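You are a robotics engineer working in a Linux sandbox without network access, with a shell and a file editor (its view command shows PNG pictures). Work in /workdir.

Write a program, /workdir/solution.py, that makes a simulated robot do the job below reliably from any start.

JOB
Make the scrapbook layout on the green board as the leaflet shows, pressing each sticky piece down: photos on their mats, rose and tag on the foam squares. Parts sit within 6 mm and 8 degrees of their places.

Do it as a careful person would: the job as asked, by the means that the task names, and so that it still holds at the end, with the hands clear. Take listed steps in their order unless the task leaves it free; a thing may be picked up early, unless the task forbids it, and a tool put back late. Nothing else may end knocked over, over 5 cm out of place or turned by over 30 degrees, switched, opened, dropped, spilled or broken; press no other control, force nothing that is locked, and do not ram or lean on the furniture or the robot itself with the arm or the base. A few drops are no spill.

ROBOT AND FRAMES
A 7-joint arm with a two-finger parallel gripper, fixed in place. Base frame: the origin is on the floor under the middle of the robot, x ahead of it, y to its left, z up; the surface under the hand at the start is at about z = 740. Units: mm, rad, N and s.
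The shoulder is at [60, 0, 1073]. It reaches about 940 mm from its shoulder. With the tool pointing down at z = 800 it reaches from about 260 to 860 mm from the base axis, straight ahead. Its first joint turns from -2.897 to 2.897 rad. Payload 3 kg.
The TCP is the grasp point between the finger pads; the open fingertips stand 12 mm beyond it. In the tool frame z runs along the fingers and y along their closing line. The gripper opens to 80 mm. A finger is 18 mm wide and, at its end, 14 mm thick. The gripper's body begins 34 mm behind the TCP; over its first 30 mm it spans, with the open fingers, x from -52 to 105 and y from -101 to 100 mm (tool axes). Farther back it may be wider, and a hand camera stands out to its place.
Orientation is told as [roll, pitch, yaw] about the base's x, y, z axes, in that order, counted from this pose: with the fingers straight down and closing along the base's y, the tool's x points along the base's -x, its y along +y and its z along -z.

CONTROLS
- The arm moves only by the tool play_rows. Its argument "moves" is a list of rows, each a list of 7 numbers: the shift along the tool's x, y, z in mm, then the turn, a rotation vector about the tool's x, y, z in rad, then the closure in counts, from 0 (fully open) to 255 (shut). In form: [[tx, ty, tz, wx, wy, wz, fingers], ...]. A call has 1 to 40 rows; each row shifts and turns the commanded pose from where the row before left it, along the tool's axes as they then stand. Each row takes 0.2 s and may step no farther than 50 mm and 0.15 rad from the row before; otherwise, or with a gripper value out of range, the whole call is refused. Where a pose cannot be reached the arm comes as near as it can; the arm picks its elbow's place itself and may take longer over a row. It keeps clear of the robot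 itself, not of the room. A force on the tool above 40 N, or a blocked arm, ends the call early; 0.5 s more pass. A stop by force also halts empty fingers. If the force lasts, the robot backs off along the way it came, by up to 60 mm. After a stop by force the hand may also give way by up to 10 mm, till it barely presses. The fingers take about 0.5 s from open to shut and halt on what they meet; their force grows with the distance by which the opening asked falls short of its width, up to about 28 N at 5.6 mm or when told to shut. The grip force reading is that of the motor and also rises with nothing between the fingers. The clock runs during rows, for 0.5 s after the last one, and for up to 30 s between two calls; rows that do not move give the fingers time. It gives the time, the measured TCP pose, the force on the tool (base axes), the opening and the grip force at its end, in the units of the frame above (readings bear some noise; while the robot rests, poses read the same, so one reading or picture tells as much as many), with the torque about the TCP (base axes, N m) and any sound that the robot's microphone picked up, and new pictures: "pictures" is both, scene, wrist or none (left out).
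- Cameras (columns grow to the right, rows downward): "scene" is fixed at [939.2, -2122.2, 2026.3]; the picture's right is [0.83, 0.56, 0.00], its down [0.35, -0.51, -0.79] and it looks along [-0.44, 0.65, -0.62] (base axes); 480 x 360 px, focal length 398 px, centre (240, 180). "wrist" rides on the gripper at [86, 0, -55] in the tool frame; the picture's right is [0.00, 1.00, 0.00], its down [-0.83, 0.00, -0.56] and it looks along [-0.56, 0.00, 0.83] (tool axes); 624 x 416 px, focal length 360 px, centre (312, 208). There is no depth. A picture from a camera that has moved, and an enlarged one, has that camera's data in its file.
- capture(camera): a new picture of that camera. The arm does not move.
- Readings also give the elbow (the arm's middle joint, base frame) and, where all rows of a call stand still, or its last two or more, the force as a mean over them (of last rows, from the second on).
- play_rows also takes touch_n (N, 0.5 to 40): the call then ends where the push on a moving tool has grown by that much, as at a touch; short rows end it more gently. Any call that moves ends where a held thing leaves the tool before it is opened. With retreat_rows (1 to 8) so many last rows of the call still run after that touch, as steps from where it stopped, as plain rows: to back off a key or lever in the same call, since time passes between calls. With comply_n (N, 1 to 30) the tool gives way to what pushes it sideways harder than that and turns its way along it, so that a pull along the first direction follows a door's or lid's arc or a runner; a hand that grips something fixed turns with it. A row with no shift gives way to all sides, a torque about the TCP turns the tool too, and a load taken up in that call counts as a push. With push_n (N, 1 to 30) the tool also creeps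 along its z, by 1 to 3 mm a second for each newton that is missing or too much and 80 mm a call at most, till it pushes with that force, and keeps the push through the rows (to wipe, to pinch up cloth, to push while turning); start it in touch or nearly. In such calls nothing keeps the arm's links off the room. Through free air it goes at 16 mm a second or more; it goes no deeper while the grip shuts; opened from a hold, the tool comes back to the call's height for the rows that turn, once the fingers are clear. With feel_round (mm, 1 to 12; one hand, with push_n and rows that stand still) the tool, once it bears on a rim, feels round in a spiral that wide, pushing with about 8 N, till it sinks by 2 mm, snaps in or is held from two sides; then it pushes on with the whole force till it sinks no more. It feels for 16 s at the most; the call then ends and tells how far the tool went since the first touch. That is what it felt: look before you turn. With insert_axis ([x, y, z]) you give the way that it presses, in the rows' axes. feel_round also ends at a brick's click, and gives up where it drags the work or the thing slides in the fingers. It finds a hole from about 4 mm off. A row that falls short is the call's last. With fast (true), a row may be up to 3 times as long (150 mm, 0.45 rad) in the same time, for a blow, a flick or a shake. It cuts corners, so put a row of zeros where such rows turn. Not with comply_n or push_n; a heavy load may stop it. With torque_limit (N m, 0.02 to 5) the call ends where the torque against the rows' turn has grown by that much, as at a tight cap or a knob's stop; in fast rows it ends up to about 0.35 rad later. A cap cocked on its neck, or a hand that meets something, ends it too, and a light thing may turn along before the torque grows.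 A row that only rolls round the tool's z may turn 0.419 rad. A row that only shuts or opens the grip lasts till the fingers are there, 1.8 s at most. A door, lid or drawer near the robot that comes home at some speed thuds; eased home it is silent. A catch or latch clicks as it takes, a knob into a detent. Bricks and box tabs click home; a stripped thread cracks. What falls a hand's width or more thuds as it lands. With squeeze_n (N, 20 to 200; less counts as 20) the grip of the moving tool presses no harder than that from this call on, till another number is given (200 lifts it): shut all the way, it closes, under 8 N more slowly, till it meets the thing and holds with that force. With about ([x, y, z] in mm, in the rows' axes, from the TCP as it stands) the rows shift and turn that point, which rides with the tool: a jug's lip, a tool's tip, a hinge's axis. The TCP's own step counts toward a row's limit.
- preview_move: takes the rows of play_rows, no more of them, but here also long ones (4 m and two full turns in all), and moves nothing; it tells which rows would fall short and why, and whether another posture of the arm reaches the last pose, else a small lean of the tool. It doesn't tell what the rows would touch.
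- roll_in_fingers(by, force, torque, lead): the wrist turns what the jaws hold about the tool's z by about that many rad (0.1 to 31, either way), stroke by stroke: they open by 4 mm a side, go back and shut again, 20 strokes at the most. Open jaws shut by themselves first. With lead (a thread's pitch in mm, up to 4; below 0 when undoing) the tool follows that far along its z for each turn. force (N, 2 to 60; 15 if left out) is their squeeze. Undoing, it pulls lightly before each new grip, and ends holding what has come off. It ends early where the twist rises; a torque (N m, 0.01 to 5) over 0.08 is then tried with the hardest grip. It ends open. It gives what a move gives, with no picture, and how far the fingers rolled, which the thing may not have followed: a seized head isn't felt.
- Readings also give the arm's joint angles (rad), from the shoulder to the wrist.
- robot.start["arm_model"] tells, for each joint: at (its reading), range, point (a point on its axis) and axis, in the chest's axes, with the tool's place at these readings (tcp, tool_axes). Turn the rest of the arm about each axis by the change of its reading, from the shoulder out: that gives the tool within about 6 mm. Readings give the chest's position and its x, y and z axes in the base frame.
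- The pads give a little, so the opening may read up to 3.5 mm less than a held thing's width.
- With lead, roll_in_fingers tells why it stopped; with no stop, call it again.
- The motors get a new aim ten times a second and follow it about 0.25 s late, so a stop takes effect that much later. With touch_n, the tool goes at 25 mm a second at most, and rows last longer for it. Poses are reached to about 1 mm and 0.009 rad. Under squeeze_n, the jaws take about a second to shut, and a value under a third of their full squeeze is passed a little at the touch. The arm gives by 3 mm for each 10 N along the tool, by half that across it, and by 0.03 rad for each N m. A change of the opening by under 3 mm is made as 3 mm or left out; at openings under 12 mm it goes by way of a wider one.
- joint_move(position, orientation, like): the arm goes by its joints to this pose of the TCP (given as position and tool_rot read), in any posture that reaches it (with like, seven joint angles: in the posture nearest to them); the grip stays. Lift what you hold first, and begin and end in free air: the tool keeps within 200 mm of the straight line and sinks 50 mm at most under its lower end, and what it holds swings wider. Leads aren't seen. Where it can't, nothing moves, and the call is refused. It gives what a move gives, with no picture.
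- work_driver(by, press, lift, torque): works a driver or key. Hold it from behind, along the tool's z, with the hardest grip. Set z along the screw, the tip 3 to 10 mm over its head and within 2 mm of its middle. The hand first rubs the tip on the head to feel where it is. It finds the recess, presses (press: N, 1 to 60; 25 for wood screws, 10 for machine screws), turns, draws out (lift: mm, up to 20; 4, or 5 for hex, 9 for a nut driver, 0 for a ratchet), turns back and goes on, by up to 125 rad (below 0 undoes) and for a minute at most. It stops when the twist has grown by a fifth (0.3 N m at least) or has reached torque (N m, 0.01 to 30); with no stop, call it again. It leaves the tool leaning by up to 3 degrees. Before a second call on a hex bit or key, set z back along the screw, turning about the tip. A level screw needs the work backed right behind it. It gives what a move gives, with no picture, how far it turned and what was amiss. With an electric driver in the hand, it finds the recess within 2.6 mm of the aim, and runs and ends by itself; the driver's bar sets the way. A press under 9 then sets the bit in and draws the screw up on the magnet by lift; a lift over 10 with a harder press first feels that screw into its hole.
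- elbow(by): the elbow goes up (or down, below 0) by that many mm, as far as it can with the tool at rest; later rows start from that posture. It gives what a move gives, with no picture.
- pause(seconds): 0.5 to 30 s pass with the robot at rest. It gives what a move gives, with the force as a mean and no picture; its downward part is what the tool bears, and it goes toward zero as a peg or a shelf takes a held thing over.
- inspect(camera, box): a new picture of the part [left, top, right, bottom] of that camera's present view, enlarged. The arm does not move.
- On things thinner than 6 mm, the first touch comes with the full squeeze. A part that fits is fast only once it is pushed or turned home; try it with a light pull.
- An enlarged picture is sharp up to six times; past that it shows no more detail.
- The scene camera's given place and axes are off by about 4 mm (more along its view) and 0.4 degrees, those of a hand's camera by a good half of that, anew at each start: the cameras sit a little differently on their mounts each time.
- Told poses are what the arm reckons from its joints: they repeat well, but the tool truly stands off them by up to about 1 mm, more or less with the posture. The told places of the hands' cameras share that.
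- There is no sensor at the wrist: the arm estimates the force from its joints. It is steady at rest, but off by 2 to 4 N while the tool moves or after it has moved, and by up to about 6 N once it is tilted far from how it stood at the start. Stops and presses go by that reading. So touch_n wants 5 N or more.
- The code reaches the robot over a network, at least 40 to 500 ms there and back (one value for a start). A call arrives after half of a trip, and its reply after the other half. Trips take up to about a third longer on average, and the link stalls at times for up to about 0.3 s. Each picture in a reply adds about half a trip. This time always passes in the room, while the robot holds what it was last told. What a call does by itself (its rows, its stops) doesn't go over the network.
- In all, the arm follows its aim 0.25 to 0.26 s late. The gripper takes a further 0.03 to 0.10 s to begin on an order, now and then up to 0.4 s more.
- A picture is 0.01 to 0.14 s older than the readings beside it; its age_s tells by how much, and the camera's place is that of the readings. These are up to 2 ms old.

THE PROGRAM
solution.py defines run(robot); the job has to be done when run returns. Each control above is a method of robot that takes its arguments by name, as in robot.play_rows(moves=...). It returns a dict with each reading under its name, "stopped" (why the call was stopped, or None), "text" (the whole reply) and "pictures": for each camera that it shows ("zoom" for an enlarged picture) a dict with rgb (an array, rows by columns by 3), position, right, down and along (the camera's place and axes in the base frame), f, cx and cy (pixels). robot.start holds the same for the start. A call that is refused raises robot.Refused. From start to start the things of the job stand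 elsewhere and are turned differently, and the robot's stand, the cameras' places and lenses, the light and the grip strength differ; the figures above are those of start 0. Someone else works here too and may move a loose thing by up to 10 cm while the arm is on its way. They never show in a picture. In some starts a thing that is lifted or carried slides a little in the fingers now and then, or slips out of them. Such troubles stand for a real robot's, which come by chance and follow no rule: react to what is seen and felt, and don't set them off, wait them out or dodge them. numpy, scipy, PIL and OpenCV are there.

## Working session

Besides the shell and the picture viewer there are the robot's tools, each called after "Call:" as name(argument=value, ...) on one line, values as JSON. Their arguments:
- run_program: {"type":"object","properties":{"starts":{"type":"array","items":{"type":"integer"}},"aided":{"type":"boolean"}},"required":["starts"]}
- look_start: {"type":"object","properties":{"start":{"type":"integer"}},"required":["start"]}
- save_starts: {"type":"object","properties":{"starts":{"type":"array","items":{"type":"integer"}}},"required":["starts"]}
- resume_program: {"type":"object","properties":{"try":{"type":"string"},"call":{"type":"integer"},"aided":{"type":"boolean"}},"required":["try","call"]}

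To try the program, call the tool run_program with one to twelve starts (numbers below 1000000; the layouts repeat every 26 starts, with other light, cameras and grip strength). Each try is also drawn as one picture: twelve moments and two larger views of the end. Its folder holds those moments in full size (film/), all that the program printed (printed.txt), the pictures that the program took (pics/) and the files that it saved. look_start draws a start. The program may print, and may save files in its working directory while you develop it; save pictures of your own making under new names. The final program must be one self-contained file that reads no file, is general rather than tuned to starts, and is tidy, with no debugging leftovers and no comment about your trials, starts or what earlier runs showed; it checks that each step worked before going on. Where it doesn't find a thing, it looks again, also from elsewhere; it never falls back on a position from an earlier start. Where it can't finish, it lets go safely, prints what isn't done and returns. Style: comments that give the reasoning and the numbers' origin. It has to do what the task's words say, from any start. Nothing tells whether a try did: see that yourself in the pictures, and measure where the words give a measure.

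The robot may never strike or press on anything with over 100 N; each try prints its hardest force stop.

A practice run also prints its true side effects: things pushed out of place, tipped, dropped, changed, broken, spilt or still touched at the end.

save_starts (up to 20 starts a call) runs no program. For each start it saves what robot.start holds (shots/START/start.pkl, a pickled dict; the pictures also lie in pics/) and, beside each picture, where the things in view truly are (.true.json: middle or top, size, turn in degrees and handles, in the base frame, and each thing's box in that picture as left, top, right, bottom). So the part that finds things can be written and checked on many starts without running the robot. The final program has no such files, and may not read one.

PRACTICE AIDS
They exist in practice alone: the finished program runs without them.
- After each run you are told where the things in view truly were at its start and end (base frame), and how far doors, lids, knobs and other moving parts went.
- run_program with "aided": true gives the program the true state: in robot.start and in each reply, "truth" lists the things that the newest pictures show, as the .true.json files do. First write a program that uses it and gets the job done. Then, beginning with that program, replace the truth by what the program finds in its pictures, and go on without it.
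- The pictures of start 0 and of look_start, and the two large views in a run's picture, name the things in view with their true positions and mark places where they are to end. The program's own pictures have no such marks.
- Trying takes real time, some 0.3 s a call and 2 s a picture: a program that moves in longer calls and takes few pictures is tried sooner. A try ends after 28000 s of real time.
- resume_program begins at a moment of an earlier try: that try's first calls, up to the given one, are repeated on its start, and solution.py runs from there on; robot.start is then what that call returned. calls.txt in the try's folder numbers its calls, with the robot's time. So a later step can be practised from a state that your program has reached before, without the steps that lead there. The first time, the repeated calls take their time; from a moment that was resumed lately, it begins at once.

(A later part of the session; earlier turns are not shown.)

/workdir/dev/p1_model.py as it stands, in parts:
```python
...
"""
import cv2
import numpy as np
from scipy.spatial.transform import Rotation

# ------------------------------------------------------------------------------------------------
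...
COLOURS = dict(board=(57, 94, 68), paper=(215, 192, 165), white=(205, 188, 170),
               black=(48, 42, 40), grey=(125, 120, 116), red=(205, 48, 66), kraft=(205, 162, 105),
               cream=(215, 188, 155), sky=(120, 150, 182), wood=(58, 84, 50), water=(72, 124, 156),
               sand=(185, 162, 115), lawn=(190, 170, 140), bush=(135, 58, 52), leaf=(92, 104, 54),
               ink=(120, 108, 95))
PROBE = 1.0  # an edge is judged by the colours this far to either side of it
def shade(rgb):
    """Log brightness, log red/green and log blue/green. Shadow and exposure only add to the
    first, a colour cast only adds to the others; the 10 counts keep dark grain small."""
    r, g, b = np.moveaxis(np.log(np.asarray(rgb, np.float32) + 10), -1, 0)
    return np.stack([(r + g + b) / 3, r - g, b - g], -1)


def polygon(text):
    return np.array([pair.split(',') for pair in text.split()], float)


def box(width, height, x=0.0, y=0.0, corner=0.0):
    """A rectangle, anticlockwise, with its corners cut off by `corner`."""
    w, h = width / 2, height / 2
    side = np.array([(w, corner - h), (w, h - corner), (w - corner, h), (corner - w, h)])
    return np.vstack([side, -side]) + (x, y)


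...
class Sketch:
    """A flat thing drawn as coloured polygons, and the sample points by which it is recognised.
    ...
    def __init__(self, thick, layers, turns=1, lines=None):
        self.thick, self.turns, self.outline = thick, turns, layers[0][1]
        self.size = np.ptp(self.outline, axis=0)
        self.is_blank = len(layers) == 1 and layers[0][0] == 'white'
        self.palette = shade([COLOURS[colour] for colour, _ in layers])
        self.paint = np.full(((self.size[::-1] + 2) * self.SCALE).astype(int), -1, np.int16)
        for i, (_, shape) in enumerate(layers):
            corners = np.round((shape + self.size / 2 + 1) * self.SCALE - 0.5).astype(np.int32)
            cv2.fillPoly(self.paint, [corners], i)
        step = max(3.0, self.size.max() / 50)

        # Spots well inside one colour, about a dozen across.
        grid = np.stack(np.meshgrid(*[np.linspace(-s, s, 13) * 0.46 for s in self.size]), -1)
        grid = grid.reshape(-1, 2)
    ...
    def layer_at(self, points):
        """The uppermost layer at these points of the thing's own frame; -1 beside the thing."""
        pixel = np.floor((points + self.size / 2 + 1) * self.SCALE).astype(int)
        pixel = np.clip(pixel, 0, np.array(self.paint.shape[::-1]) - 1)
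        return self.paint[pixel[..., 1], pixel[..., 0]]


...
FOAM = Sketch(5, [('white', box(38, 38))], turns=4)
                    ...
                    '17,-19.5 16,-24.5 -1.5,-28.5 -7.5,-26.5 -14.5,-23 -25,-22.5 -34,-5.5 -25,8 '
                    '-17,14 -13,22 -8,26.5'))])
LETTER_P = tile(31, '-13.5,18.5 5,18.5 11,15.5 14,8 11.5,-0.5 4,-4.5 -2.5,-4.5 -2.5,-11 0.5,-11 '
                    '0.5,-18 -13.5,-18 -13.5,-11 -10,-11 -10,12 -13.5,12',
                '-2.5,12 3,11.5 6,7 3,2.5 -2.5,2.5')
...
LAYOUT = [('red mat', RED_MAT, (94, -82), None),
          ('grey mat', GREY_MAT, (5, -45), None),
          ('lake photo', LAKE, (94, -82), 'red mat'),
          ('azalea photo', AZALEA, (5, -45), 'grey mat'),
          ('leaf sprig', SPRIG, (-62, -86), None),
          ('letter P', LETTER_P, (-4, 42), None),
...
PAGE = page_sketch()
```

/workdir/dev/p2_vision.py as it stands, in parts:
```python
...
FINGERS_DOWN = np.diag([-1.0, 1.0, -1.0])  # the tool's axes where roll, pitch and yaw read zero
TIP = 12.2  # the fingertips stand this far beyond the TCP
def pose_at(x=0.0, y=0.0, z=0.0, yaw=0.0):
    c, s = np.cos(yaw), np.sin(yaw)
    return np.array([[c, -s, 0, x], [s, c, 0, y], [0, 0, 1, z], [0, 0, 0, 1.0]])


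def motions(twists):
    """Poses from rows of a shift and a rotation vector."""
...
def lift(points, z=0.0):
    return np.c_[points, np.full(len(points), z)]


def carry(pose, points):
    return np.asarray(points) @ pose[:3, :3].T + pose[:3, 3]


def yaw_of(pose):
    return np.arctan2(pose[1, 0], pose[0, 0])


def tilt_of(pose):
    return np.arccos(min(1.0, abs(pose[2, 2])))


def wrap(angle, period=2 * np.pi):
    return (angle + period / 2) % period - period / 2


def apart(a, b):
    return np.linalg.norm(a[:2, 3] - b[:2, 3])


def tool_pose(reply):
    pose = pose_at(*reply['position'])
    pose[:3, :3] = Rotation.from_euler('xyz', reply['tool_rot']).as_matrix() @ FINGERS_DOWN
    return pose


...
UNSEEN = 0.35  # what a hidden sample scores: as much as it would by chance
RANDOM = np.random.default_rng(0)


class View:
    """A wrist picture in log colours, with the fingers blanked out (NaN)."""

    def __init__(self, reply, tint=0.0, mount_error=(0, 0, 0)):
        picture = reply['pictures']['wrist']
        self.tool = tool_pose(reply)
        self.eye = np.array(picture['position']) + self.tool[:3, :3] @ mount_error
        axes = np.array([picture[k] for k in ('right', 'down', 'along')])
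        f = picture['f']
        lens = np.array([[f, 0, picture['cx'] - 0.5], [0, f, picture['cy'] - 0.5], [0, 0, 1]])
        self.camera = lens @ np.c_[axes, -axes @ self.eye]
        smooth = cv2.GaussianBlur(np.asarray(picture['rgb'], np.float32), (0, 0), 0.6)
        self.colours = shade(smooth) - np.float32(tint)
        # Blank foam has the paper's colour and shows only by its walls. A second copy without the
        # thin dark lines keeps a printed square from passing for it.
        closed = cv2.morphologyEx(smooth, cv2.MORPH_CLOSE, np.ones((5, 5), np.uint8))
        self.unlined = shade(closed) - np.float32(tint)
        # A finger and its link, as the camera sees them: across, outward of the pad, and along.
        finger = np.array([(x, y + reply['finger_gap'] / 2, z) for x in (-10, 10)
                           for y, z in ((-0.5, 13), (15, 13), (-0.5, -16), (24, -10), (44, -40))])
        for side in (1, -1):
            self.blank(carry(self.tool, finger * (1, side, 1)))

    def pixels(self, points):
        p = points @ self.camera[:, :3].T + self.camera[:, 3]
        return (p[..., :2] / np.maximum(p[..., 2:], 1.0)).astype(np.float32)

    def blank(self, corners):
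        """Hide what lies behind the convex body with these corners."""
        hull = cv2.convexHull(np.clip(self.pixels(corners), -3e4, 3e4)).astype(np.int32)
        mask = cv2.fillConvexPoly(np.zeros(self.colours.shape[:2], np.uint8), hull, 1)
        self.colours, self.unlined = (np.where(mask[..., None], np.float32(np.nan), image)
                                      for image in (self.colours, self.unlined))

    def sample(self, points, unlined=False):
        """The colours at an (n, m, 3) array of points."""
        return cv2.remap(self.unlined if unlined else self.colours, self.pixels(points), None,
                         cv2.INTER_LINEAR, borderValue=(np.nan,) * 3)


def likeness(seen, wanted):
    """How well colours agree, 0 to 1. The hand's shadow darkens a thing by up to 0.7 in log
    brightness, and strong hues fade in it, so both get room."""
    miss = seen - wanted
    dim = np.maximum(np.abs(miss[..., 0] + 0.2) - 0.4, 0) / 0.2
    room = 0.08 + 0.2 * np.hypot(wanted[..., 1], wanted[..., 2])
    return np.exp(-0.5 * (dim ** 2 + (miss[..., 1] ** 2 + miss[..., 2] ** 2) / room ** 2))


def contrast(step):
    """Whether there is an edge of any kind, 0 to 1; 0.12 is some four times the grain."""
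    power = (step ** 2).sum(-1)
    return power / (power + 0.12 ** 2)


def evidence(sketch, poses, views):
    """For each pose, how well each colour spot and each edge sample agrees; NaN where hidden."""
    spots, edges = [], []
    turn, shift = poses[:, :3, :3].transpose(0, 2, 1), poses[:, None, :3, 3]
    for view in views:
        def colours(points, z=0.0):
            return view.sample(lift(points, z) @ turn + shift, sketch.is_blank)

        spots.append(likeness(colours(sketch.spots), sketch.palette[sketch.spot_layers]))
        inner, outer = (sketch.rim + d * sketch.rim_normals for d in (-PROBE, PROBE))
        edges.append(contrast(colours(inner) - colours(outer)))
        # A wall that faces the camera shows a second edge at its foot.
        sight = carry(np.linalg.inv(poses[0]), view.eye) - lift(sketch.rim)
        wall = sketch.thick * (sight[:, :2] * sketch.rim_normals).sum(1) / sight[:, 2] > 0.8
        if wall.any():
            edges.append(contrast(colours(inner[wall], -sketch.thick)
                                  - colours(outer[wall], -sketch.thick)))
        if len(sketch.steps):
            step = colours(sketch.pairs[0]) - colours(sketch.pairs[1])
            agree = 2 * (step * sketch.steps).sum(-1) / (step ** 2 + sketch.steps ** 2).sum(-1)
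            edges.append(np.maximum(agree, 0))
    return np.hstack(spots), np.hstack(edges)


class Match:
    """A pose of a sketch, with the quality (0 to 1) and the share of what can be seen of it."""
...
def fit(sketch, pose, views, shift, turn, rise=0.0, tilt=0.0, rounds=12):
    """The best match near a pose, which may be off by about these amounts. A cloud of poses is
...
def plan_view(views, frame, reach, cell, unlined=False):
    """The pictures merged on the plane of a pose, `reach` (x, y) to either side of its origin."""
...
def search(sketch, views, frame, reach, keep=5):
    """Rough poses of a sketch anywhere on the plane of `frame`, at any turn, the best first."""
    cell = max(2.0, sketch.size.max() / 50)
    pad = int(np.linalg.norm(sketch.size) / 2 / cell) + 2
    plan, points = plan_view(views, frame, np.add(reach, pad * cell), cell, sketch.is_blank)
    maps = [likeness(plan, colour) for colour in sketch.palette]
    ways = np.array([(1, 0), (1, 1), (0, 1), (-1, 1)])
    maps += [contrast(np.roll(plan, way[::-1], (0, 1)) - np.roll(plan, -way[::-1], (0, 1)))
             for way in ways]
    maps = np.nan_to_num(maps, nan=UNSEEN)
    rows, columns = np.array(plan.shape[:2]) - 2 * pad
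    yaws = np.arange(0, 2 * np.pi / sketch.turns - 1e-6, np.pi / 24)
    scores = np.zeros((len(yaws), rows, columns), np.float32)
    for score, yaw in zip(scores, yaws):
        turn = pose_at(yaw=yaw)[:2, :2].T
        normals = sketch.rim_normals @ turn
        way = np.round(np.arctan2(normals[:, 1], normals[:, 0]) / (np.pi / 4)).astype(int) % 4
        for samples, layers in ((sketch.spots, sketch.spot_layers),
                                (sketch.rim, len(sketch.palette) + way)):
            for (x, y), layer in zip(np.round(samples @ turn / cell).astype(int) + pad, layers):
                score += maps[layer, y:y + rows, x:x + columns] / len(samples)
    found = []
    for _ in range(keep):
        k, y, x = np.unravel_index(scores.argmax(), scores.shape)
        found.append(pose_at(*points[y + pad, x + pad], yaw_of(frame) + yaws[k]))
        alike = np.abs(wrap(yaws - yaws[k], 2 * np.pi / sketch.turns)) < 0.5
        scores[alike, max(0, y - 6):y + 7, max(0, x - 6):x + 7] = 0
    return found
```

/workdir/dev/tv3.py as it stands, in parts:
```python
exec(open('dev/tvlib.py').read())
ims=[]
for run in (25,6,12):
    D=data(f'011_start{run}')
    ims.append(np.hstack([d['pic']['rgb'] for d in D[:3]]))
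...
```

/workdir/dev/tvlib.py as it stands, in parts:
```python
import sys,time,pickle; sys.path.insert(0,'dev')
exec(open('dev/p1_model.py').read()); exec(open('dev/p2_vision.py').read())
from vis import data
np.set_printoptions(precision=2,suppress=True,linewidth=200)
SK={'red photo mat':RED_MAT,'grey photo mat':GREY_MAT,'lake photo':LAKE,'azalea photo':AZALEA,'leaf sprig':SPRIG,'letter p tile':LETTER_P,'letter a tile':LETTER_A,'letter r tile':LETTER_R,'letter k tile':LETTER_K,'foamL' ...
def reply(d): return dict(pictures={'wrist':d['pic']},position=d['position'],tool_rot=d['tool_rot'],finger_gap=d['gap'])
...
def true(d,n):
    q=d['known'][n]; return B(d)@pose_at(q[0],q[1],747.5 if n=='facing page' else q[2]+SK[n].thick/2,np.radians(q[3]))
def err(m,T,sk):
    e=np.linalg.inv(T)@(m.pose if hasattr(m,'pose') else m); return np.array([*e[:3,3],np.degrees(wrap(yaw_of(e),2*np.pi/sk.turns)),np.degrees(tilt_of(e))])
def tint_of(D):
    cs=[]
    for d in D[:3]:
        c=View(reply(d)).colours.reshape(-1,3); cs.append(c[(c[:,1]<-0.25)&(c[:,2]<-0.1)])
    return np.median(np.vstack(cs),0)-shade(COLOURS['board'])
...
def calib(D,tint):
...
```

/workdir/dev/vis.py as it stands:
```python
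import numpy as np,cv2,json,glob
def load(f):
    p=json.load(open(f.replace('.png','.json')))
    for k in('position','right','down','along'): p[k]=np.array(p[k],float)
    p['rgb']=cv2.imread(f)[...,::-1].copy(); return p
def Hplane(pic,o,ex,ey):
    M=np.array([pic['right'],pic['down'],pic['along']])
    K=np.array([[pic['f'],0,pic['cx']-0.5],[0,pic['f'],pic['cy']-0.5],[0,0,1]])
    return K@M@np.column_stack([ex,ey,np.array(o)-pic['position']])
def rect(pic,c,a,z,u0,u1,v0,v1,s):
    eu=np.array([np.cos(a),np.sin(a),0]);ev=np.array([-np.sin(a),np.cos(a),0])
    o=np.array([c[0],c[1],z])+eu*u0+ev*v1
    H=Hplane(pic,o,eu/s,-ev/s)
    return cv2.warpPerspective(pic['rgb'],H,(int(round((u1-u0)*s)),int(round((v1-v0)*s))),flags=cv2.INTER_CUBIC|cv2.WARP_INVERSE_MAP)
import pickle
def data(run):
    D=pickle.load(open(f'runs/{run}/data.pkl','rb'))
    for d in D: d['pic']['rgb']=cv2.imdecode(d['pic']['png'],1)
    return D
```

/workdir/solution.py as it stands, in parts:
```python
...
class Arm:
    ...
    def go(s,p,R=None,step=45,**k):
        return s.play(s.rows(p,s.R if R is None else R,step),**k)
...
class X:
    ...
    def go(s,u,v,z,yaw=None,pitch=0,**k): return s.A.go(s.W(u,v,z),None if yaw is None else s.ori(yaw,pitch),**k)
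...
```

View /workdir/pics/tv3.png

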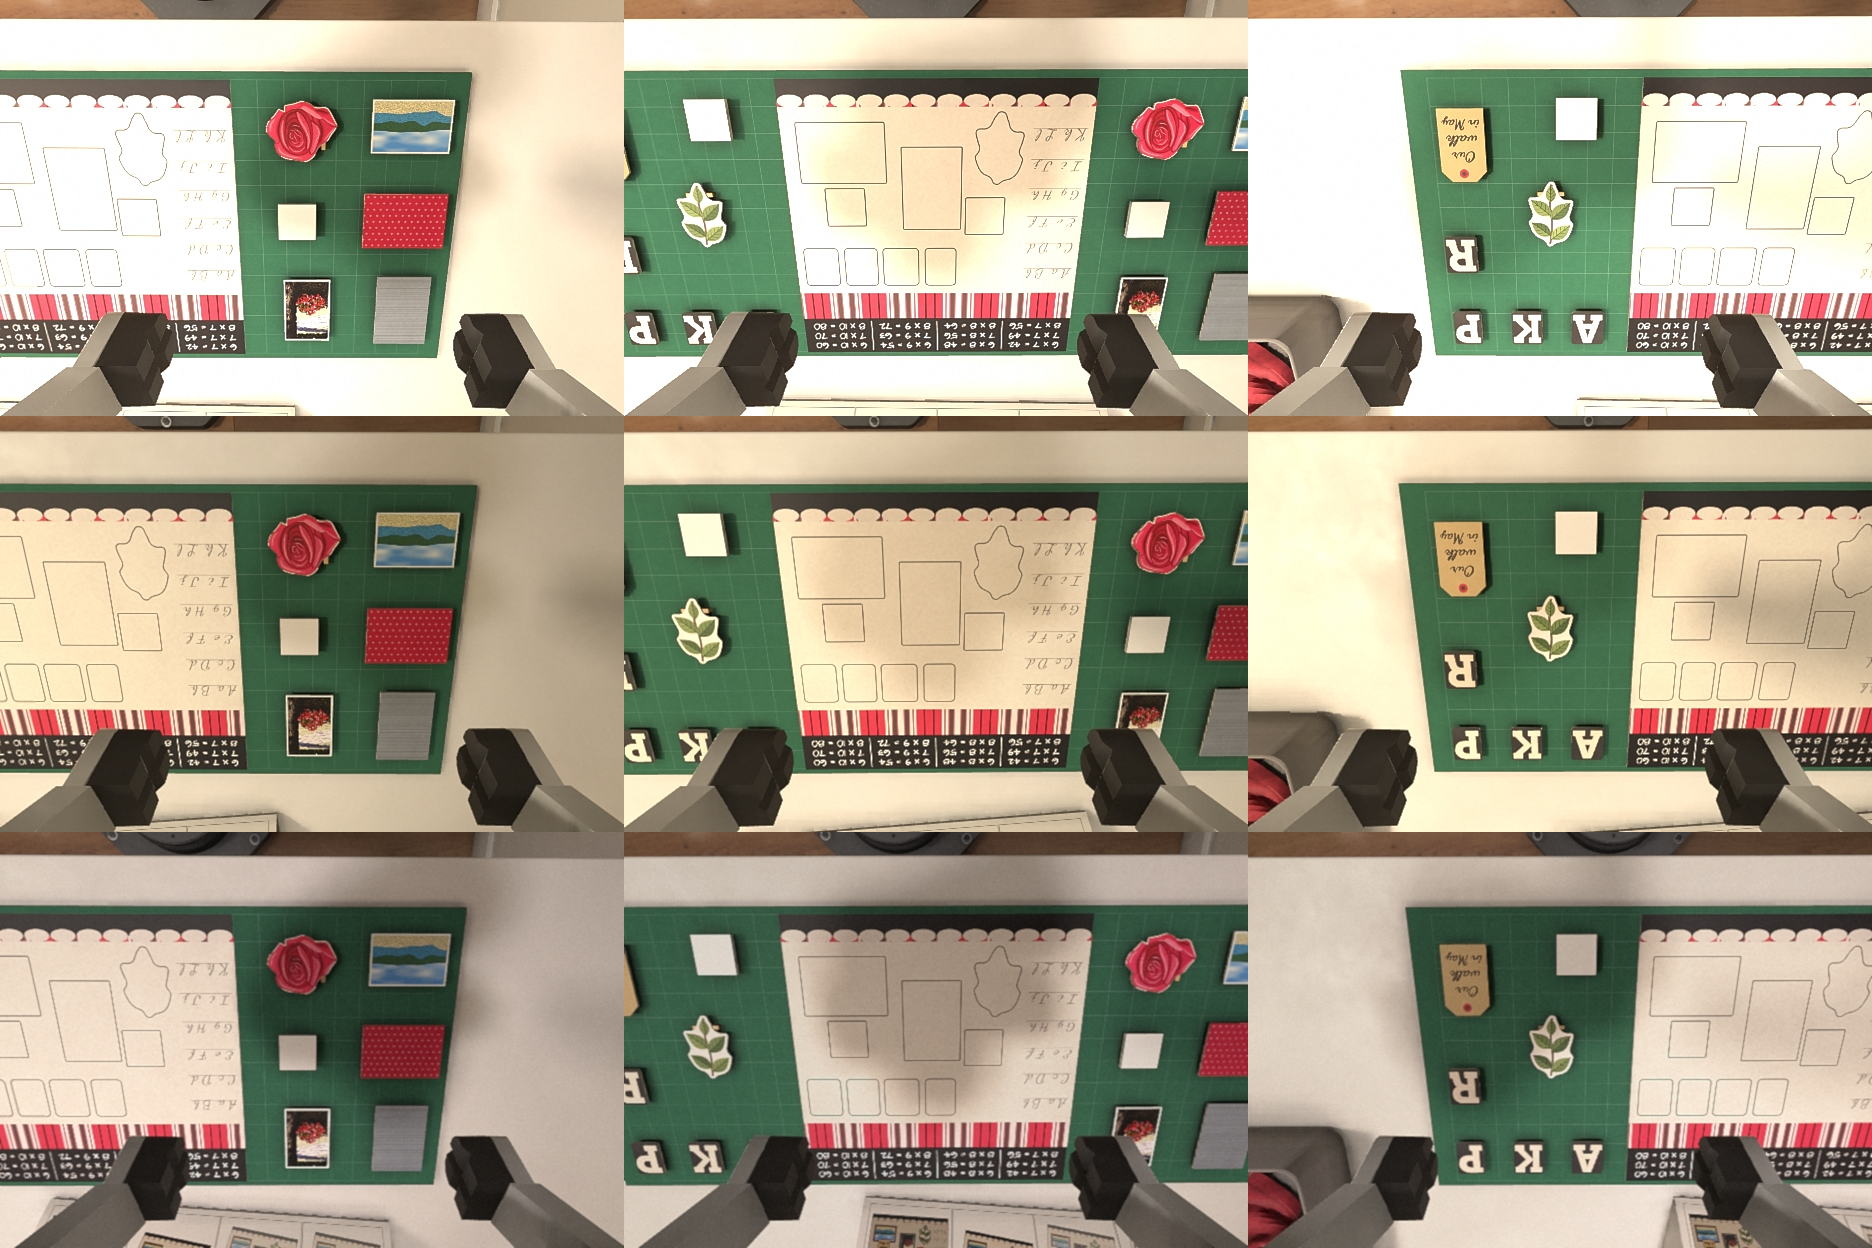

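```bash
cd /workdir && python - <<'E'
s=open('dev/p2_vision.py').read()
s=s.replace("""        self.colours = shade(smooth) - np.float32(tint)
""","""        self.colours = balanced(smooth, tint)
""")
s=s.replace("self.unlined = shade(closed) - np.float32(tint)","self.unlined = balanced(closed, tint)")
s=s.replace('''class View:''','''def balanced(rgb, tint):
    """Log colours without the camera's cast. Burnt-out pixels have lost their hue; only paper and
    the like get so bright, so they are given its hue."""
    colours = shade(rgb) - np.float32(tint)
    burnt = np.clip((rgb[..., 1:2] - 225) / 20, 0, 1)
    colours[..., 1:] += burnt * (shade(COLOURS['white'])[1:] - colours[..., 1:])
    return colours


class View:''')
s=s.replace("""    miss = seen - wanted
    dim = np.maximum(np.abs(miss[..., 0] + 0.2) - 0.4, 0) / 0.2
""","""    miss = seen - wanted
    bright = np.clip(seen[..., 0], *BLACK_TO_WHITE) - wanted[..., 0]
    dim = np.maximum(np.abs(bright + 0.2) - 0.45, 0) / 0.2
""")
s=s.replace("RANDOM = ","BLACK_TO_WHITE = shade([COLOURS['black'], COLOURS['paper']])[:, 0]\nRANDOM = ")
s=s.replace('''def contrast(step):
    """Whether there is an edge of any kind, 0 to 1; 0.12 is some four times the grain."""
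    power = (step ** 2).sum(-1)
    return power / (power + 0.12 ** 2)''','''def contrast(step, sketch):
    """Whether a step in colour could be this thing's rim against some other thing, 0 to 1."""
    power = (step ** 2).sum(-1)
    return power / (power + sketch.faintest ** 2)''')
s=s.replace("contrast(colours(inner) - colours(outer))","contrast(colours(inner) - colours(outer), sketch)")
s=s.replace("- colours(outer[wall], -sketch.thick)))","- colours(outer[wall], -sketch.thick), sketch))")
s=s.replace("np.roll(plan, -way[::-1], (0, 1)))","np.roll(plan, -way[::-1], (0, 1)), sketch)")
open('dev/p2_vision.py','w').write(s)
s=open('dev/p1_model.py').read()
s=s.replace("black=(48, 42, 40)","black=(56, 50, 47)")
s=s.replace("""        self.paint = np.full""","""        # A pale rim hardly shows on the page: 0.1 is three times the grain. A strongly coloured
        # one must show more, or the dots and petals within a thing would pass for it.
        self.faintest = 0.1 + 0.25 * np.linalg.norm(self.palette[0] - shade(COLOURS['paper']))
        self.paint = np.full""")
open('dev/p1_model.py','w').write(s)
E
cat > dev/tv2.py <<'E'
exec(open('dev/tvlib.py').read())
CAL={}; R={}
for run in (1,2,6,8,12,25):
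    D=data(f'011_start{run}'); tint=tint_of(D); t0=time.time(); e,pe,q=calib(D,tint); CAL[run]=(tint,e)
    print('run',run,'tint',tint,'mount',e,'page err',pe,q,round(time.time()-t0,1))
    vs=[View(reply(d),tint,e) for d in D[:3]]; d=D[0]
    t0=time.time(); fr=true(d,'facing page')
    for n,sk in SK.items():
        if n in('facing page','foamR'): continue
        t0=time.time(); c=search(sk,vs,fr@pose_at(z=5.5+sk.thick),(380,160),8); t1=time.time()
        ms=[fit(sk,p,vs,2,0.08,rounds=8) for p in c]; Ts=[true(d,n)]+([true(d,'foamR')] if n=='foamL' else [])
        ok=[any(np.abs(err(m,T,sk)[[0,1,3]]).max()<4 for T in Ts) for m in ms]
        g=[(i,m) for i,m in enumerate(ms) if ok[i]]
        bad=max([m for i,m in enumerate(ms) if not ok[i]],key=lambda m:m.quality)
        R.setdefault(n,[]).append(('#%d %.2f(%.2f %.2f)'%(g[0][0],g[0][1].quality,g[0][1].colour,g[0][1].edge) if g else 'NONE')+' /%.2f'%bad.quality)
for n in R: print('%-15s'%n,' | '.join(R[n]))
pickle.dump(CAL,open('dev/cal.pkl','wb'))
E
cat > dev/tv4.py <<'E'
exec(open('dev/tvlib.py').read())
CAL=pickle.load(open('dev/cal.pkl','rb')); R={}
rng=np.random.default_rng(1)
def prism(sk,T): 
    o=sk.rim+1.0*sk.rim_normals; return carry(T,np.vstack([lift(o),lift(o,-sk.thick)]))
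for run in (1,2,6,8,12,25):
    D=data(f'011_start{run}'); tint,e=CAL[run]
    for d in D:
        k,n=d['tag']
        if k not in('pick','over','set') or d['known'][n][4]>2 or (k=='over' and d['gap']<10): continue
        v=View(reply(d),tint,e); T=true(d,n); sk=SK[n]
        m=fit(sk,T@motions(rng.normal(size=6)*[2,2,0,0,0,0.03])[0],[v],3,0.06)
        R.setdefault((k,n),[]).append([*err(m,T,sk)[[0,1,3]],m.colour,m.edge,m.seen])
        if k!='pick':
            for o in SK:
                if o!='facing page' and np.abs(d['known'][o][:2]).max()<170: v.blank(prism(SK[o],true(d,o)))
            T=true(d,'facing page'); m=fit(PAGE,T@motions(rng.normal(size=6)*[1,1,0,0,0,0.003])[0],[v],1.5,0.006)
            pt=np.array([*d['known'][n][:2],0]); pe=carry(np.linalg.inv(T)@m.pose,pt)-pt
            R.setdefault((k+'page',n),[]).append([*pe[:2],err(m,T,PAGE)[3],m.colour,m.edge,m.seen])
for k in sorted(R):
    a=np.array(R[k]); print('%-9s %-15s'%k,'mean',a[:,:3].mean(0),'max',np.abs(a[:,:3]).max(0),'min c,e,seen',a[:,3:].min(0))
E
python dev/tv2.py 2>&1 | sed 's/np.float32//g; s/np.float64//g'; python dev/tv4.py
```

```text
run 1 tint [-0.14  0.03  0.04] mount [-1.53 -2.56  3.5 ] page err [0.72 0.45] [(0.87), (0.88)] 1.0
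run 2 tint [-0.1  0.  -0. ] mount [ 0.89 -0.35  3.54] page err [ 0.49 -0.1 ] [(0.85), (0.88)] 0.9
run 6 tint [ 0.    0.02 -0.06] mount [-4.41 -0.62  3.77] page err [-0.39  0.34] [(0.82), (0.85)] 0.9
run 8 tint [ 0.1  -0.01  0.03] mount [-0.03 -0.66  0.94] page err [-0.37 -0.45] [(0.79), (0.84)] 0.9
run 12 tint [-0.07  0.01  0.04] mount [ 3.99 -2.18 -6.59] page err [-0.5   0.56] [(0.77), (0.78)] 0.8
run 25 tint [ 0.3   0.02 -0.03] mount [-1.58 -1.74  1.93] page err [ 0.98 -0.42] [(0.77), (0.86)] 0.9
red photo mat   #0 0.80(0.89 0.72) /0.65 | #0 0.77(0.91 0.65) /0.63 | #0 0.75(0.87 0.65) /0.62 | #0 0.75(0.86 0.65) /0.61 | #0 0.73(0.85 0.63) /0.58 | #0 0.80(0.91 0.70) /0.64
grey photo mat  #0 0.88(0.99 0.78) /0.59 | #0 0.78(0.98 0.62) /0.63 | #0 0.81(0.98 0.67) /0.63 | #0 0.84(0.98 0.72) /0.58 | #0 0.89(0.99 0.80) /0.71 | #0 0.90(0.97 0.84) /0.61
lake photo      #0 0.80(0.73 0.88) /0.59 | #0 0.78(0.73 0.82) /0.60 | #0 0.79(0.73 0.85) /0.59 | #0 0.77(0.72 0.83) /0.58 | #0 0.73(0.69 0.76) /0.56 | #0 0.80(0.72 0.89) /0.59
azalea photo    #0 0.69(0.56 0.85) /0.56 | #0 0.63(0.52 0.78) /0.54 | #0 0.65(0.51 0.83) /0.54 | #0 0.66(0.55 0.80) /0.54 | #0 0.64(0.52 0.78) /0.51 | #0 0.71(0.58 0.86) /0.52
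leaf sprig      #0 0.78(0.72 0.85) /0.40 | #0 0.78(0.76 0.79) /0.41 | #0 0.79(0.76 0.82) /0.40 | #0 0.79(0.77 0.80) /0.40 | #0 0.77(0.74 0.80) /0.37 | #0 0.80(0.80 0.79) /0.40
letter p tile   #0 0.70(0.77 0.63) /0.66 | #0 0.66(0.77 0.56) /0.66 | #1 0.59(0.65 0.54) /0.59 | #1 0.60(0.69 0.53) /0.61 | #0 0.61(0.71 0.52) /0.62 | #0 0.61(0.70 0.53) /0.61
letter a tile   #0 0.74(0.82 0.66) /0.51 | #0 0.71(0.77 0.65) /0.51 | #0 0.64(0.67 0.61) /0.47 | #0 0.63(0.72 0.56) /0.48 | #0 0.60(0.68 0.52) /0.47 | #0 0.65(0.75 0.56) /0.44
letter r tile   #0 0.73(0.80 0.68) /0.67 | #0 0.72(0.82 0.64) /0.63 | #0 0.66(0.74 0.59) /0.57 | #0 0.67(0.78 0.58) /0.58 | #0 0.67(0.77 0.57) /0.59 | #0 0.65(0.69 0.60) /0.57
letter k tile   #0 0.74(0.80 0.68) /0.62 | #0 0.70(0.78 0.63) /0.61 | #0 0.63(0.66 0.61) /0.56 | #0 0.64(0.71 0.57) /0.58 | #0 0.63(0.71 0.57) /0.57 | #0 0.63(0.71 0.57) /0.55
foamL           #0 0.98(0.98 0.98) /0.72 | #0 0.96(0.96 0.97) /0.69 | #0 0.98(0.99 0.97) /0.78 | #0 0.97(0.98 0.96) /0.77 | #0 0.96(0.96 0.96) /0.76 | #0 0.98(1.00 0.97) /0.75
journaling tag  #0 0.91(0.94 0.89) /0.76 | #0 0.90(0.92 0.88) /0.76 | #0 0.89(0.94 0.84) /0.74 | #0 0.89(0.94 0.85) /0.75 | #0 0.90(0.95 0.85) /0.79 | #0 0.81(0.76 0.87) /0.69
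chipboard rose  #0 0.74(0.72 0.76) /0.63 | #0 0.71(0.70 0.71) /0.61 | #0 0.70(0.71 0.70) /0.60 | #0 0.67(0.66 0.68) /0.60 | #0 0.66(0.67 0.65) /0.58 | #0 0.70(0.67 0.73) /0.62
over      azalea photo    mean [ 0.03 -1.31 -0.12] max [0.92 3.75 0.64] min c,e,seen [0.54 0.79 0.68]
over      chipboard rose  mean [-0.31 -0.04  0.2 ] max [1.11 0.67 3.82] min c,e,seen [0.75 0.54 0.8 ]
over      foamL           mean [-0.15 -1.12 -1.16] max [2.47 1.98 3.63] min c,e,seen [0. 0. 0.]
over      foamR           mean [-1.02 -0.55 -0.27] max [4.48 2.99 2.22] min c,e,seen [0. 0. 0.]
over      grey photo mat  mean [ 0.22 -1.05  0.26] max [1.13 3.15 0.77] min c,e,seen [0.77 0.75 0.61]
over      journaling tag  mean [-0.26 -0.79  0.02] max [1.34 3.5  0.7 ] min c,e,seen [0.54 0.8  0.75]
over      lake photo      mean [ 1.34  0.46 -0.05] max [3.09 1.39 0.38] min c,e,seen [0.63 0.85 0.67]
over      leaf sprig      mean [-0.52 -0.64  0.46] max [1.57 3.49 0.86] min c,e,seen [0.61 0.78 0.82]
over      letter a tile   mean [ 0.03 -0.92 -0.06] max [1.14 3.26 1.02] min c,e,seen [0.57 0.78 0.72]
over      letter k tile   mean [-0.01 -1.41  0.75] max [1.16 3.36 1.24] min c,e,seen [0.54 0.74 0.74]
over      letter p tile   mean [-0.22 -1.4   0.92] max [1.47 3.11 3.67] min c,e,seen [0.53 0.75 0.71]
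over      letter r tile   mean [-0.02 -1.55  0.3 ] max [1.09 3.28 2.14] min c,e,seen [0.38 0.39 0.73]
over      red photo mat   mean [-0.74  0.16 -0.06] max [1.48 1.02 0.22] min c,e,seen [0.62 0.73 0.58]
overpage  azalea photo    mean [-0.12 -0.59  0.02] max [1.12 2.38 0.2 ] min c,e,seen [0.87 0.69 0.13]
overpage  chipboard rose  mean [-0.03  0.14  0.11] max [1.94 1.37 0.43] min c,e,seen [0.78 0.73 0.05]
overpage  foamL           mean [ 0.59 -0.04  0.16] max [2.12 1.85 0.36] min c,e,seen [0.81 0.79 0.09]
overpage  foamR           mean [0.24 0.06 0.03] max [1.66 1.72 0.2 ] min c,e,seen [0.83 0.88 0.05]
overpage  grey photo mat  mean [-0.1  -0.31  0.11] max [1.55 2.61 0.55] min c,e,seen [0.81 0.47 0.13]
overpage  journaling tag  mean [ 0.28 -0.33 -0.02] max [1.19 1.87 0.24] min c,e,seen [0.73 0.82 0.04]
overpage  lake photo      mean [ 0.33 -0.06  0.01] max [1.75 0.53 0.19] min c,e,seen [0.87 0.77 0.12]
overpage  leaf sprig      mean [0.19 0.24 0.01] max [0.77 1.56 0.13] min c,e,seen [0.87 0.8  0.12]
overpage  letter a tile   mean [ 0.32 -0.19  0.11] max [1.12 1.64 0.36] min c,e,seen [0.76 0.73 0.18]
overpage  letter k tile   mean [ 0.29 -0.17  0.15] max [1.4  1.76 0.42] min c,e,seen [0.68 0.87 0.09]
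overpage  letter p tile   mean [-0.2  -0.47  0.21] max [1.69 2.44 0.36] min c,e,seen [0.7  0.57 0.18]
overpage  letter r tile   mean [ 0.45 -0.55  0.07] max [1.49 2.62 0.35] min c,e,seen [0.85 0.78 0.13]
overpage  red photo mat   mean [0.27 0.04 0.01] max [0.93 0.78 0.37] min c,e,seen [0.83 0.69 0.14]
pick      azalea photo    mean [ 0.2  -0.6  -0.24] max [2.3  2.   0.51] min c,e,seen [0.44 0.89 1.  ]
pick      chipboard rose  mean [ 0.41 -0.35 -0.8 ] max [1.55 1.09 1.87] min c,e,seen [0.74 0.81 1.  ]
pick      foamL           mean [0.68 0.2  0.28] max [2.52 0.63 1.02] min c,e,seen [0.93 0.93 1.  ]
pick      foamR           mean [-0.01 -0.09 -0.14] max [0.98 0.9  0.92] min c,e,seen [0.78 0.94 1.  ]
pick      grey photo mat  mean [ 0.12 -0.55  0.02] max [1.36 2.92 0.21] min c,e,seen [0.9  0.92 1.  ]
pick      journaling tag  mean [-0.29 -0.42 -0.44] max [1.05 1.5  0.8 ] min c,e,seen [0.76 0.92 1.  ]
pick      lake photo      mean [0.21 0.5  0.27] max [1.83 1.29 0.55] min c,e,seen [0.73 0.93 1.  ]
pick      leaf sprig      mean [-0.64 -0.23  0.58] max [2.87 1.84 0.74] min c,e,seen [0.73 0.88 1.  ]
pick      letter a tile   mean [-0.85 -0.41  0.14] max [3.52 2.11 0.44] min c,e,seen [0.79 0.79 1.  ]
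pick      letter k tile   mean [-0.34 -0.91  0.18] max [2.71 2.42 0.29] min c,e,seen [0.83 0.81 1.  ]
pick      letter p tile   mean [-0.12 -1.04 -0.11] max [1.44 1.88 0.47] min c,e,seen [0.85 0.77 1.  ]
pick      letter r tile   mean [-0.27 -0.63  0.25] max [2.3  2.28 0.84] min c,e,seen [0.8 0.8 1. ]
pick      red photo mat   mean [1.03 0.73 0.15] max [1.87 2.62 0.45] min c,e,seen [0.92 0.83 1.  ]
set       azalea photo    mean [ 0.18 -0.28 -0.18] max [1.12 2.23 0.42] min c,e,seen [0.46 0.84 1.  ]
set       chipboard rose  mean [1.06 0.41 0.29] max [3.71 1.01 2.08] min c,e,seen [0.76 0.54 1.  ]
set       foamL           mean [ 1.05  0.25 -0.16] max [2.55 1.12 1.19] min c,e,seen [0.88 0.56 0.42]
set       foamR           mean [ 0.07 -0.74  0.06] max [0.5  3.26 1.  ] min c,e,seen [0. 0. 0.]
set       grey photo mat  mean [-0.28  0.09  0.02] max [1.52 0.52 0.15] min c,e,seen [0.88 0.67 1.  ]
set       journaling tag  mean [-0.41 -0.1  -0.3 ] max [1.59 1.04 0.75] min c,e,seen [0.82 0.86 1.  ]
set       lake photo      mean [ 0.06 -0.17  0.34] max [2.13 0.63 0.57] min c,e,seen [0.71 0.93 1.  ]
set       leaf sprig      mean [-0.1  -0.28  0.68] max [0.7  1.32 1.55] min c,e,seen [0.75 0.72 1.  ]
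set       letter a tile   mean [-0.02 -1.44  0.13] max [0.49 3.37 0.29] min c,e,seen [0.8  0.83 1.  ]
set       letter k tile   mean [ 0.01 -1.4   0.22] max [1.79 3.89 0.96] min c,e,seen [0.8  0.81 1.  ]
set       letter p tile   mean [ 0.47 -1.71  0.2 ] max [1.94 3.68 0.52] min c,e,seen [0.83 0.79 1.  ]
set       letter r tile   mean [ 0.14 -1.25  0.18] max [1.98 3.66 0.63] min c,e,seen [0.82 0.85 1.  ]
set       red photo mat   mean [0.68 0.21 0.16] max [1.93 1.13 0.72] min c,e,seen [0.89 0.82 1.  ]
setpage   azalea photo    mean [ 0.06 -0.8   0.12] max [1.42 2.5  0.41] min c,e,seen [0.82 0.57 0.39]
setpage   chipboard rose  mean [ 0.67 -0.23  0.08] max [2.06 2.09 0.16] min c,e,seen [0.82 0.54 0.16]
setpage   foamL           mean [ 0.66 -0.51  0.18] max [2.02 1.78 0.7 ] min c,e,seen [0.8  0.61 0.19]
setpage   foamR           mean [ 0.23 -0.13  0.19] max [1.33 0.98 0.49] min c,e,seen [0.73 0.45 0.16]
setpage   grey photo mat  mean [ 0.36 -0.52  0.06] max [1.47 1.24 0.23] min c,e,seen [0.83 0.61 0.4 ]
setpage   journaling tag  mean [-0.07 -0.41  0.28] max [0.73 1.32 0.57] min c,e,seen [0.71 0.76 0.15]
setpage   lake photo      mean [ 0.52 -0.27 -0.03] max [1.58 1.03 0.19] min c,e,seen [0.86 0.63 0.37]
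setpage   leaf sprig      mean [ 0.22 -0.69  0.16] max [1.49 1.72 0.37] min c,e,seen [0.88 0.55 0.27]
setpage   letter a tile   mean [-0.22 -0.9   0.26] max [1.7  2.56 0.47] min c,e,seen [0.74 0.73 0.35]
setpage   letter k tile   mean [-0.08 -0.64  0.28] max [1.3  3.44 0.51] min c,e,seen [0.71 0.7  0.2 ]
setpage   letter p tile   mean [-0.41 -1.05  0.33] max [2.64 2.79 0.69] min c,e,seen [0.72 0.54 0.38]
setpage   letter r tile   mean [ 0.15 -0.96  0.11] max [1.63 3.29 0.44] min c,e,seen [0.82 0.7  0.26]
setpage   red photo mat   mean [ 0.38  0.27 -0.06] max [1.08 1.07 0.25] min c,e,seen [0.89 0.72 0.44]
```

```bash
cd /workdir && cat > dev/tv5.py <<'E'
exec(open('dev/tvlib.py').read())
CAL=pickle.load(open('dev/cal.pkl','rb'))
for run in (1,2,6,8,12,25):
    D=data(f'011_start{run}'); tint,e=CAL[run]; R={}
    if run==1: print(D[6]['truth'][0])
    print('run',run,'cal ages',D[3]['pic']['age_s'],D[4]['pic']['age_s'])
    for d in D:
        k,n=d['tag']
        if k not in('pick','over','set') or d['known'][n][4]>2 or (k=='over' and d['gap']<10) or n[:4] in('foam','chip'): continue
        v=View(reply(d),tint,e); T=true(d,n); sk=SK[n]
        m=fit(sk,T,[v],2,0.03)
        R.setdefault(k,[]).append([d['pic']['age_s'],*(v.tool[:3,:3].T@(m.pose-T)[:3,3])[:2]])
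    for k,a in R.items():
        a=np.array(a); print('  ',k,'mean',a[:,1:].mean(0),'sd',a[:,1:].std(0),'corr age',np.corrcoef(a.T)[0,1:],'age',a[:,0].min(),a[:,0].max())
E
python dev/tv5.py
```

```text
{'name': 'red photo mat', 'centre': [345.0, 215.0, 771.0], 'size': [84.0, 58.0, 2.0], 'yaw': -45.0, 'tilt': 0, 'foot_top_z': [770.0, 772.0]}
run 1 cal ages 0.053 0.024
   pick mean [-0.08 -0.04] sd [0.48 0.28] corr age [-0.13 -0.12] age 0.022 0.047
   over mean [0.4 0.4] sd [0.67 0.55] corr age [-0.11 -0.24] age 0.023 0.052
   set mean [-0.35 -0.12] sd [0.59 0.51] corr age [-0.29  0.29] age 0.022 0.053
run 2 cal ages 0.139 0.14
   pick mean [2.04 0.05] sd [0.37 0.66] corr age [0.47 0.02] age 0.108 0.138
   over mean [ 2.96 -0.39] sd [1.05 0.39] corr age [-0.17 -0.56] age 0.109 0.137
   set mean [ 2.22 -0.43] sd [1.34 0.61] corr age [-0.07 -0.29] age 0.109 0.129
run 6 cal ages 0.128 0.133
   pick mean [-0.1   1.26] sd [0.68 1.62] corr age [-0.45  0.29] age 0.118 0.142
   over mean [0.05 0.89] sd [0.49 0.58] corr age [-0.63 -0.53] age 0.109 0.142
   set mean [1.02 1.16] sd [0.88 0.53] corr age [0.09 0.08] age 0.111 0.133
run 8 cal ages 0.037 0.033
   pick mean [ 0.66 -0.4 ] sd [0.37 0.25] corr age [-0.39  0.36] age 0.025 0.055
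   over mean [ 0.74 -0.54] sd [0.7  0.43] corr age [-0.06  0.35] age 0.022 0.054
   set mean [ 0.29 -0.52] sd [0.53 0.58] corr age [0.69 0.31] age 0.022 0.052
run 12 cal ages 0.031 0.032
   pick mean [0.6  0.77] sd [0.35 0.19] corr age [-0.4  -0.13] age 0.015 0.045
   over mean [1.04 0.55] sd [1.3  0.37] corr age [0.1  0.04] age 0.013 0.042
   set mean [0.27 0.37] sd [0.85 0.32] corr age [-0.11  0.07] age 0.013 0.042
run 25 cal ages 0.133 0.112
   pick mean [ 0.58 -1.04] sd [0.96 0.83] corr age [ 0.28 -0.27] age 0.103 0.134
   over mean [ 0.57 -0.86] sd [0.73 0.42] corr age [ 0.11 -0.23] age 0.106 0.13
   set mean [ 0.7  -0.62] sd [0.95 0.54] corr age [-0.23  0.2 ] age 0.104 0.134
```

```bash
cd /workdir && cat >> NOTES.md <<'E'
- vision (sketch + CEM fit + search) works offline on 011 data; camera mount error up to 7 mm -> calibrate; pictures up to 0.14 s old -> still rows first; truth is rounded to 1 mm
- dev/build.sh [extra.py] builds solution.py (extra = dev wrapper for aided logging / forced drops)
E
python - <<'E'
s=open('dev/p2_vision.py').read()
s=s.replace("""        for side in (1, -1):
            self.blank(carry(self.tool, finger * (1, side, 1)))
""","""        self.blank([carry(self.tool, finger * (1, side, 1)) for side in (1, -1)])
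""")
a=s.index("    def blank(self, corners):"); b=s.index("    def sample(")
s=s[:a]+'''    def blank(self, bodies):
        """Hide what lies behind these convex bodies, each given by its corners."""
        mask = np.zeros(self.colours.shape[:2], np.uint8)
        for corners in bodies:
            hull = cv2.convexHull(np.clip(self.pixels(corners), -3e4, 3e4))
            cv2.fillConvexPoly(mask, hull.astype(np.int32), 1)
        self.colours, self.unlined = (np.where(mask[..., None], np.float32(np.nan), image)
                                      for image in (self.colours, self.unlined))
        return self

'''+s[b:]
s=s.replace("""def tool_pose(reply):""","""def raised(pose, by):
    return pose_at(z=by) @ pose


def hand_at(x, y, z, heading, pitch=0.0):
    \"\"\"A tool pose, fingers down. The camera looks along `heading` and the jaws close across it;
    `pitch` swings the fingers back, towards the camera's side.\"\"\"
    pose = pose_at(x, y, z, heading) @ motions([0, 0, 0, 0, pitch, 0])[0]
    pose[:3, :3] = pose[:3, :3] @ FINGERS_DOWN
    return pose


def tool_pose(reply):""")
open('dev/p2_vision.py','w').write(s)
s=open('dev/p1_model.py').read()
s=s.replace("""import cv2
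import numpy as np
from scipy.spatial.transform import Rotation
""","""import copy
import itertools
from types import SimpleNamespace

import cv2
import numpy as np
from numpy.linalg import inv, norm
from scipy.optimize import linprog
from scipy.spatial.transform import Rotation
""")
s=s.replace("np.linalg.norm","norm")
s=s.replace("""                    '-17,14 -13,22 -8,26.5'))])""","""                    '-17,14 -13,22 -8,26.5')),
    ('pink', polygon('-10,21 -8.3,18.5 -10.5,8 -10.7,-9 -16.5,-4 -17.3,2 -13.5,14')),
    ('pink', polygon('-6,16.5 -8.3,7 -6.5,-4 -1,-15 4,-18.7 3,-11 -4.5,2')),
    ('pink', polygon('-19.5,-12.7 -13.5,-12.7 0,-22.5 -4,-24 -14,-18.5'))])""")
s=s.replace("ink=(120, 108, 95))","pink=(225, 100, 112), ink=(120, 108, 95))")
s+='''BOARD = Sketch(6, [('board', box(760, 320))])
RAILS_HIGH = 7  # the pieces wait on pairs of rails, which leave their edges free for the fingers
'''
open('dev/p1_model.py','w').write(s)
s=open('dev/p2_vision.py').read().replace("np.linalg.norm","norm").replace("np.linalg.inv","inv")
open('dev/p2_vision.py','w').write(s)
E
cat > dev/p3_arm.py <<'E'


# ------------------------------------------------------------------------------------------------
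# Moving
# ------------------------------------------------------------------------------------------------

class Trouble(Exception):
    """A step has not gone as it should."""


class Arm:
    """Straight moves, each reckoned from the measured pose so that no error builds up."""

    def __init__(self, robot):
        self.robot, self.reply, self.closure = robot, robot.start, 0
        start = robot.start
        self.shoulder = np.add(start['chest position'], start['arm_model']['point'][0])
        # The last joint reads the hand's bearing from the shoulder less its heading.
        self.twist_range = -np.array(start['arm_model']['range'][6][::-1])

    @property
    def pose(self):
        return tool_pose(self.reply)

    @property
    def gap(self):
        return self.reply['finger_gap']

    def bearing(self, pose):
        x, y = pose[:2, 3] - self.shoulder[:2]
        return np.arctan2(y, x)

    def heading(self, pose):
        """The hand's heading, counted the way round that the last joint can go."""
        middle = self.bearing(pose) + self.twist_range.mean()
        return middle + wrap(np.arctan2(-pose[0, 1], pose[1, 1]) - middle)

    def reaches(self, pose):
        """By the arm model the wrist lies 207 behind the TCP and 88 to the side, and the two long
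        links span 719; 9 mm and 0.15 rad are kept in hand."""
        flange = pose[:3, 3] - 207 * pose[:3, 2] - self.shoulder
        behind = flange @ pose[:3, 2]
        twist = self.heading(pose) - self.bearing(pose)
        return (np.hypot(behind, norm(flange - behind * pose[:3, 2]) - 88) < 710
                and self.twist_range[0] + 0.15 < twist < self.twist_range[1] - 0.15)

    def play(self, rows, **options):
        """Play rows of any number; tells whether all were played."""
        for i in range(0, len(rows), 40):
            moves = [[*map(float, row), self.closure] for row in rows[i:i + 40]]
            self.reply = self.robot.play_rows(moves=moves, **options)
            if self.reply['stopped']:
                return False
        return True

    def attempt(self, goal, step=45.0, rest=1, **options):
        """Go to a pose by `step` mm a row and rest for some rows; tells whether it got there."""
        last = start = self.pose
        spin = self.heading(goal) - self.heading(start)
        tip = Rotation.from_matrix((inv(start) @ pose_at(yaw=-spin) @ goal)[:3, :3]).as_rotvec()
        shift = goal[:3, 3] - start[:3, 3]
        count = int(max(norm(shift) / step, (abs(spin) + norm(tip)) / 0.14)) + 1
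        rows = []
        for part in np.arange(1, count + 1) / count:
            here = pose_at(yaw=part * spin) @ start @ motions([0, 0, 0, *part * tip])[0]
            here[:3, 3] = start[:3, 3] + part * shift
            row = inv(last) @ here
            rows.append([*row[:3, 3], *Rotation.from_matrix(row[:3, :3]).as_rotvec()])
            last = here
        return self.play(rows + [[0] * 6] * rest, **options)

    def move(self, goal, **options):
        if not self.attempt(goal, **options):
            raise Trouble(self.reply['stopped'])

    def ease(self, goal):
        """A short move whose height matters: the arm lands up to 1 mm off, so it is corrected."""
        for _ in range(3):
            self.move(goal, step=3)
            if abs(self.pose[2, 3] - goal[2, 3]) < 0.3:
                break

    def aim_jaws(self, gap):
        """The jaws go to this opening during the next rows."""
        self.closure = int(np.clip(round(255 * (1 - gap / 80)), 0, 255))

    def set_jaws(self, gap):
        """20 N is the gentlest squeeze there is; it holds every piece and buckles none."""
        self.aim_jaws(gap)
        self.play([[0] * 6] * 2, squeeze_n=20)

    def feel(self, goal):
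        """Go slowly down to a pose till the fingers touch. Gives the pose of that touch and lifts
        off again, or gives None."""
        if self.attempt(goal, step=1.5, rest=0, touch_n=6):
            return None
        self.play([[0] * 6])
        touch = self.pose
        self.move(raised(touch, 4), step=4)
        return touch
E
cat > dev/p4_job.py <<'E'


# ------------------------------------------------------------------------------------------------
# What lies where, and how the fingers get at it
# ------------------------------------------------------------------------------------------------

class Piece:
    def __init__(self, name, sketch, place, support):
        self.name, self.sketch, self.place, self.support = name, sketch, np.array(place), support
        self.pose = None  # where it was last seen, or last held
        self.astray = False  # whether it may have fallen or been pushed since
        self.stuck = None  # its pose on the page, once pressed down
        self.failed = []  # grips that came to nothing


def tip_prints(narrow, wide):
    """Points under the fingertips (18 x 14, plus 1.5 for error) between two openings."""
    ys = np.linspace(narrow / 2, wide / 2 + 15.5, 10)
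    return np.stack(np.meshgrid(np.linspace(-10.5, 10.5, 8), np.r_[ys, -ys]), -1).reshape(-1, 2)


class Scene:
    def __init__(self):
        self.page = self.board = None
        self.rails = []
        by_name = {}
        for name, sketch, place, on in LAYOUT:
            by_name[name] = Piece(name, sketch, place, by_name.get(on))
        self.pieces = list(by_name.values())

    def set_page(self, pose):
        self.page = pose
        for piece in self.pieces:
            if piece.stuck is not None:
                piece.pose = pose @ piece.stuck

    def add_rails(self, piece):
        """The rails under a waiting piece, as one block: they take up about 0.62 of its size."""
        block = Sketch(RAILS_HIGH, [('kraft', box(*(0.62 * piece.sketch.size + 3)))])
        self.rails.append((block, raised(piece.pose, -piece.sketch.thick)))

    def others(self, piece):
        return [other for other in self.pieces if other is not piece and other.pose is not None]

    def height(self, points, without, loose=True):
        """The top of whatever lies under these points, one piece and maybe all loose ones aside."""
        things = [(BOARD, self.board), (PAGE, self.page), *self.rails]
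        things += [(other.sketch, other.pose) for other in self.others(without)
                   if loose or other.stuck is not None]
        z = np.full(len(points), self.board[2, 3] - BOARD.thick)
        for sketch, pose in things:
            own = (points[:, :2] - pose[:2, 3]) @ inv(pose[:2, :2]).T
            z = np.maximum(z, np.where(sketch.layer_at(own) >= 0, pose[2, 3] + own @ pose[2, :2], z))
        return z

    def summit(self, without):
        """The highest point of anything on the board."""
        return max([self.board[2, 3] + RAILS_HIGH] + [
            carry(p.pose, lift(p.sketch.outline))[:, 2].max() for p in self.others(without)])

    def bodies(self):
        """The pieces' corners, a little grown, for blanking them out of a picture."""
        return [carry(p.pose, np.vstack([lift(p.sketch.rim + p.sketch.rim_normals, z)
                                         for z in (0, -p.sketch.thick)])) for p in self.others(None)]

    def rests(self, piece, pose):
        """The poses in which a piece could rest at this spot: on the lowest plane that clears all
        under it. Near a tipping point it may have gone either way, so its weight is shifted about."""
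        sketch = piece.sketch
        flat = pose_at(*pose[:2, 3], 0, yaw_of(pose))
        under = np.vstack([sketch.rim - 1.5 * sketch.rim_normals, sketch.spots])
        floor = self.height(carry(flat, lift(under)), piece)
        planes = {tuple(linprog([x, y, 1], -lift(under, 1), -floor, bounds=(None, None)).x.round(3))
                  for x, y in ((0, 0), (5, 0), (-5, 0), (0, 5), (0, -5))}
        return [flat @ motions([0, 0, z + sketch.thick, np.arctan(b), -np.arctan(a), 0])[0]
                for a, b, z in sorted(planes)]

    def goal(self, piece):
        """Its place; on a mat or a foam square, halfway to where that one really sits."""
        below = piece.support
        if below is None:
            return self.page @ pose_at(*piece.place, piece.sketch.thick)
        return self.page @ pose_at(*(piece.place + below.stuck[:2, 3]) / 2,
                                   below.sketch.thick + piece.sketch.thick)

    def miss(self, piece):
        """How far a piece is from its place, in mm and degrees."""
        error = inv(self.goal(piece)) @ piece.pose
        return norm(error[:3, 3]), abs(np.degrees(wrap(yaw_of(error), 2 * np.pi / piece.sketch.turns)))

    def overhang(self, tool):
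        """How far the gripper's body would stand out of the room that is sure to be free: the
        leaflet leans away just behind the board, and other things stand beyond its ends."""
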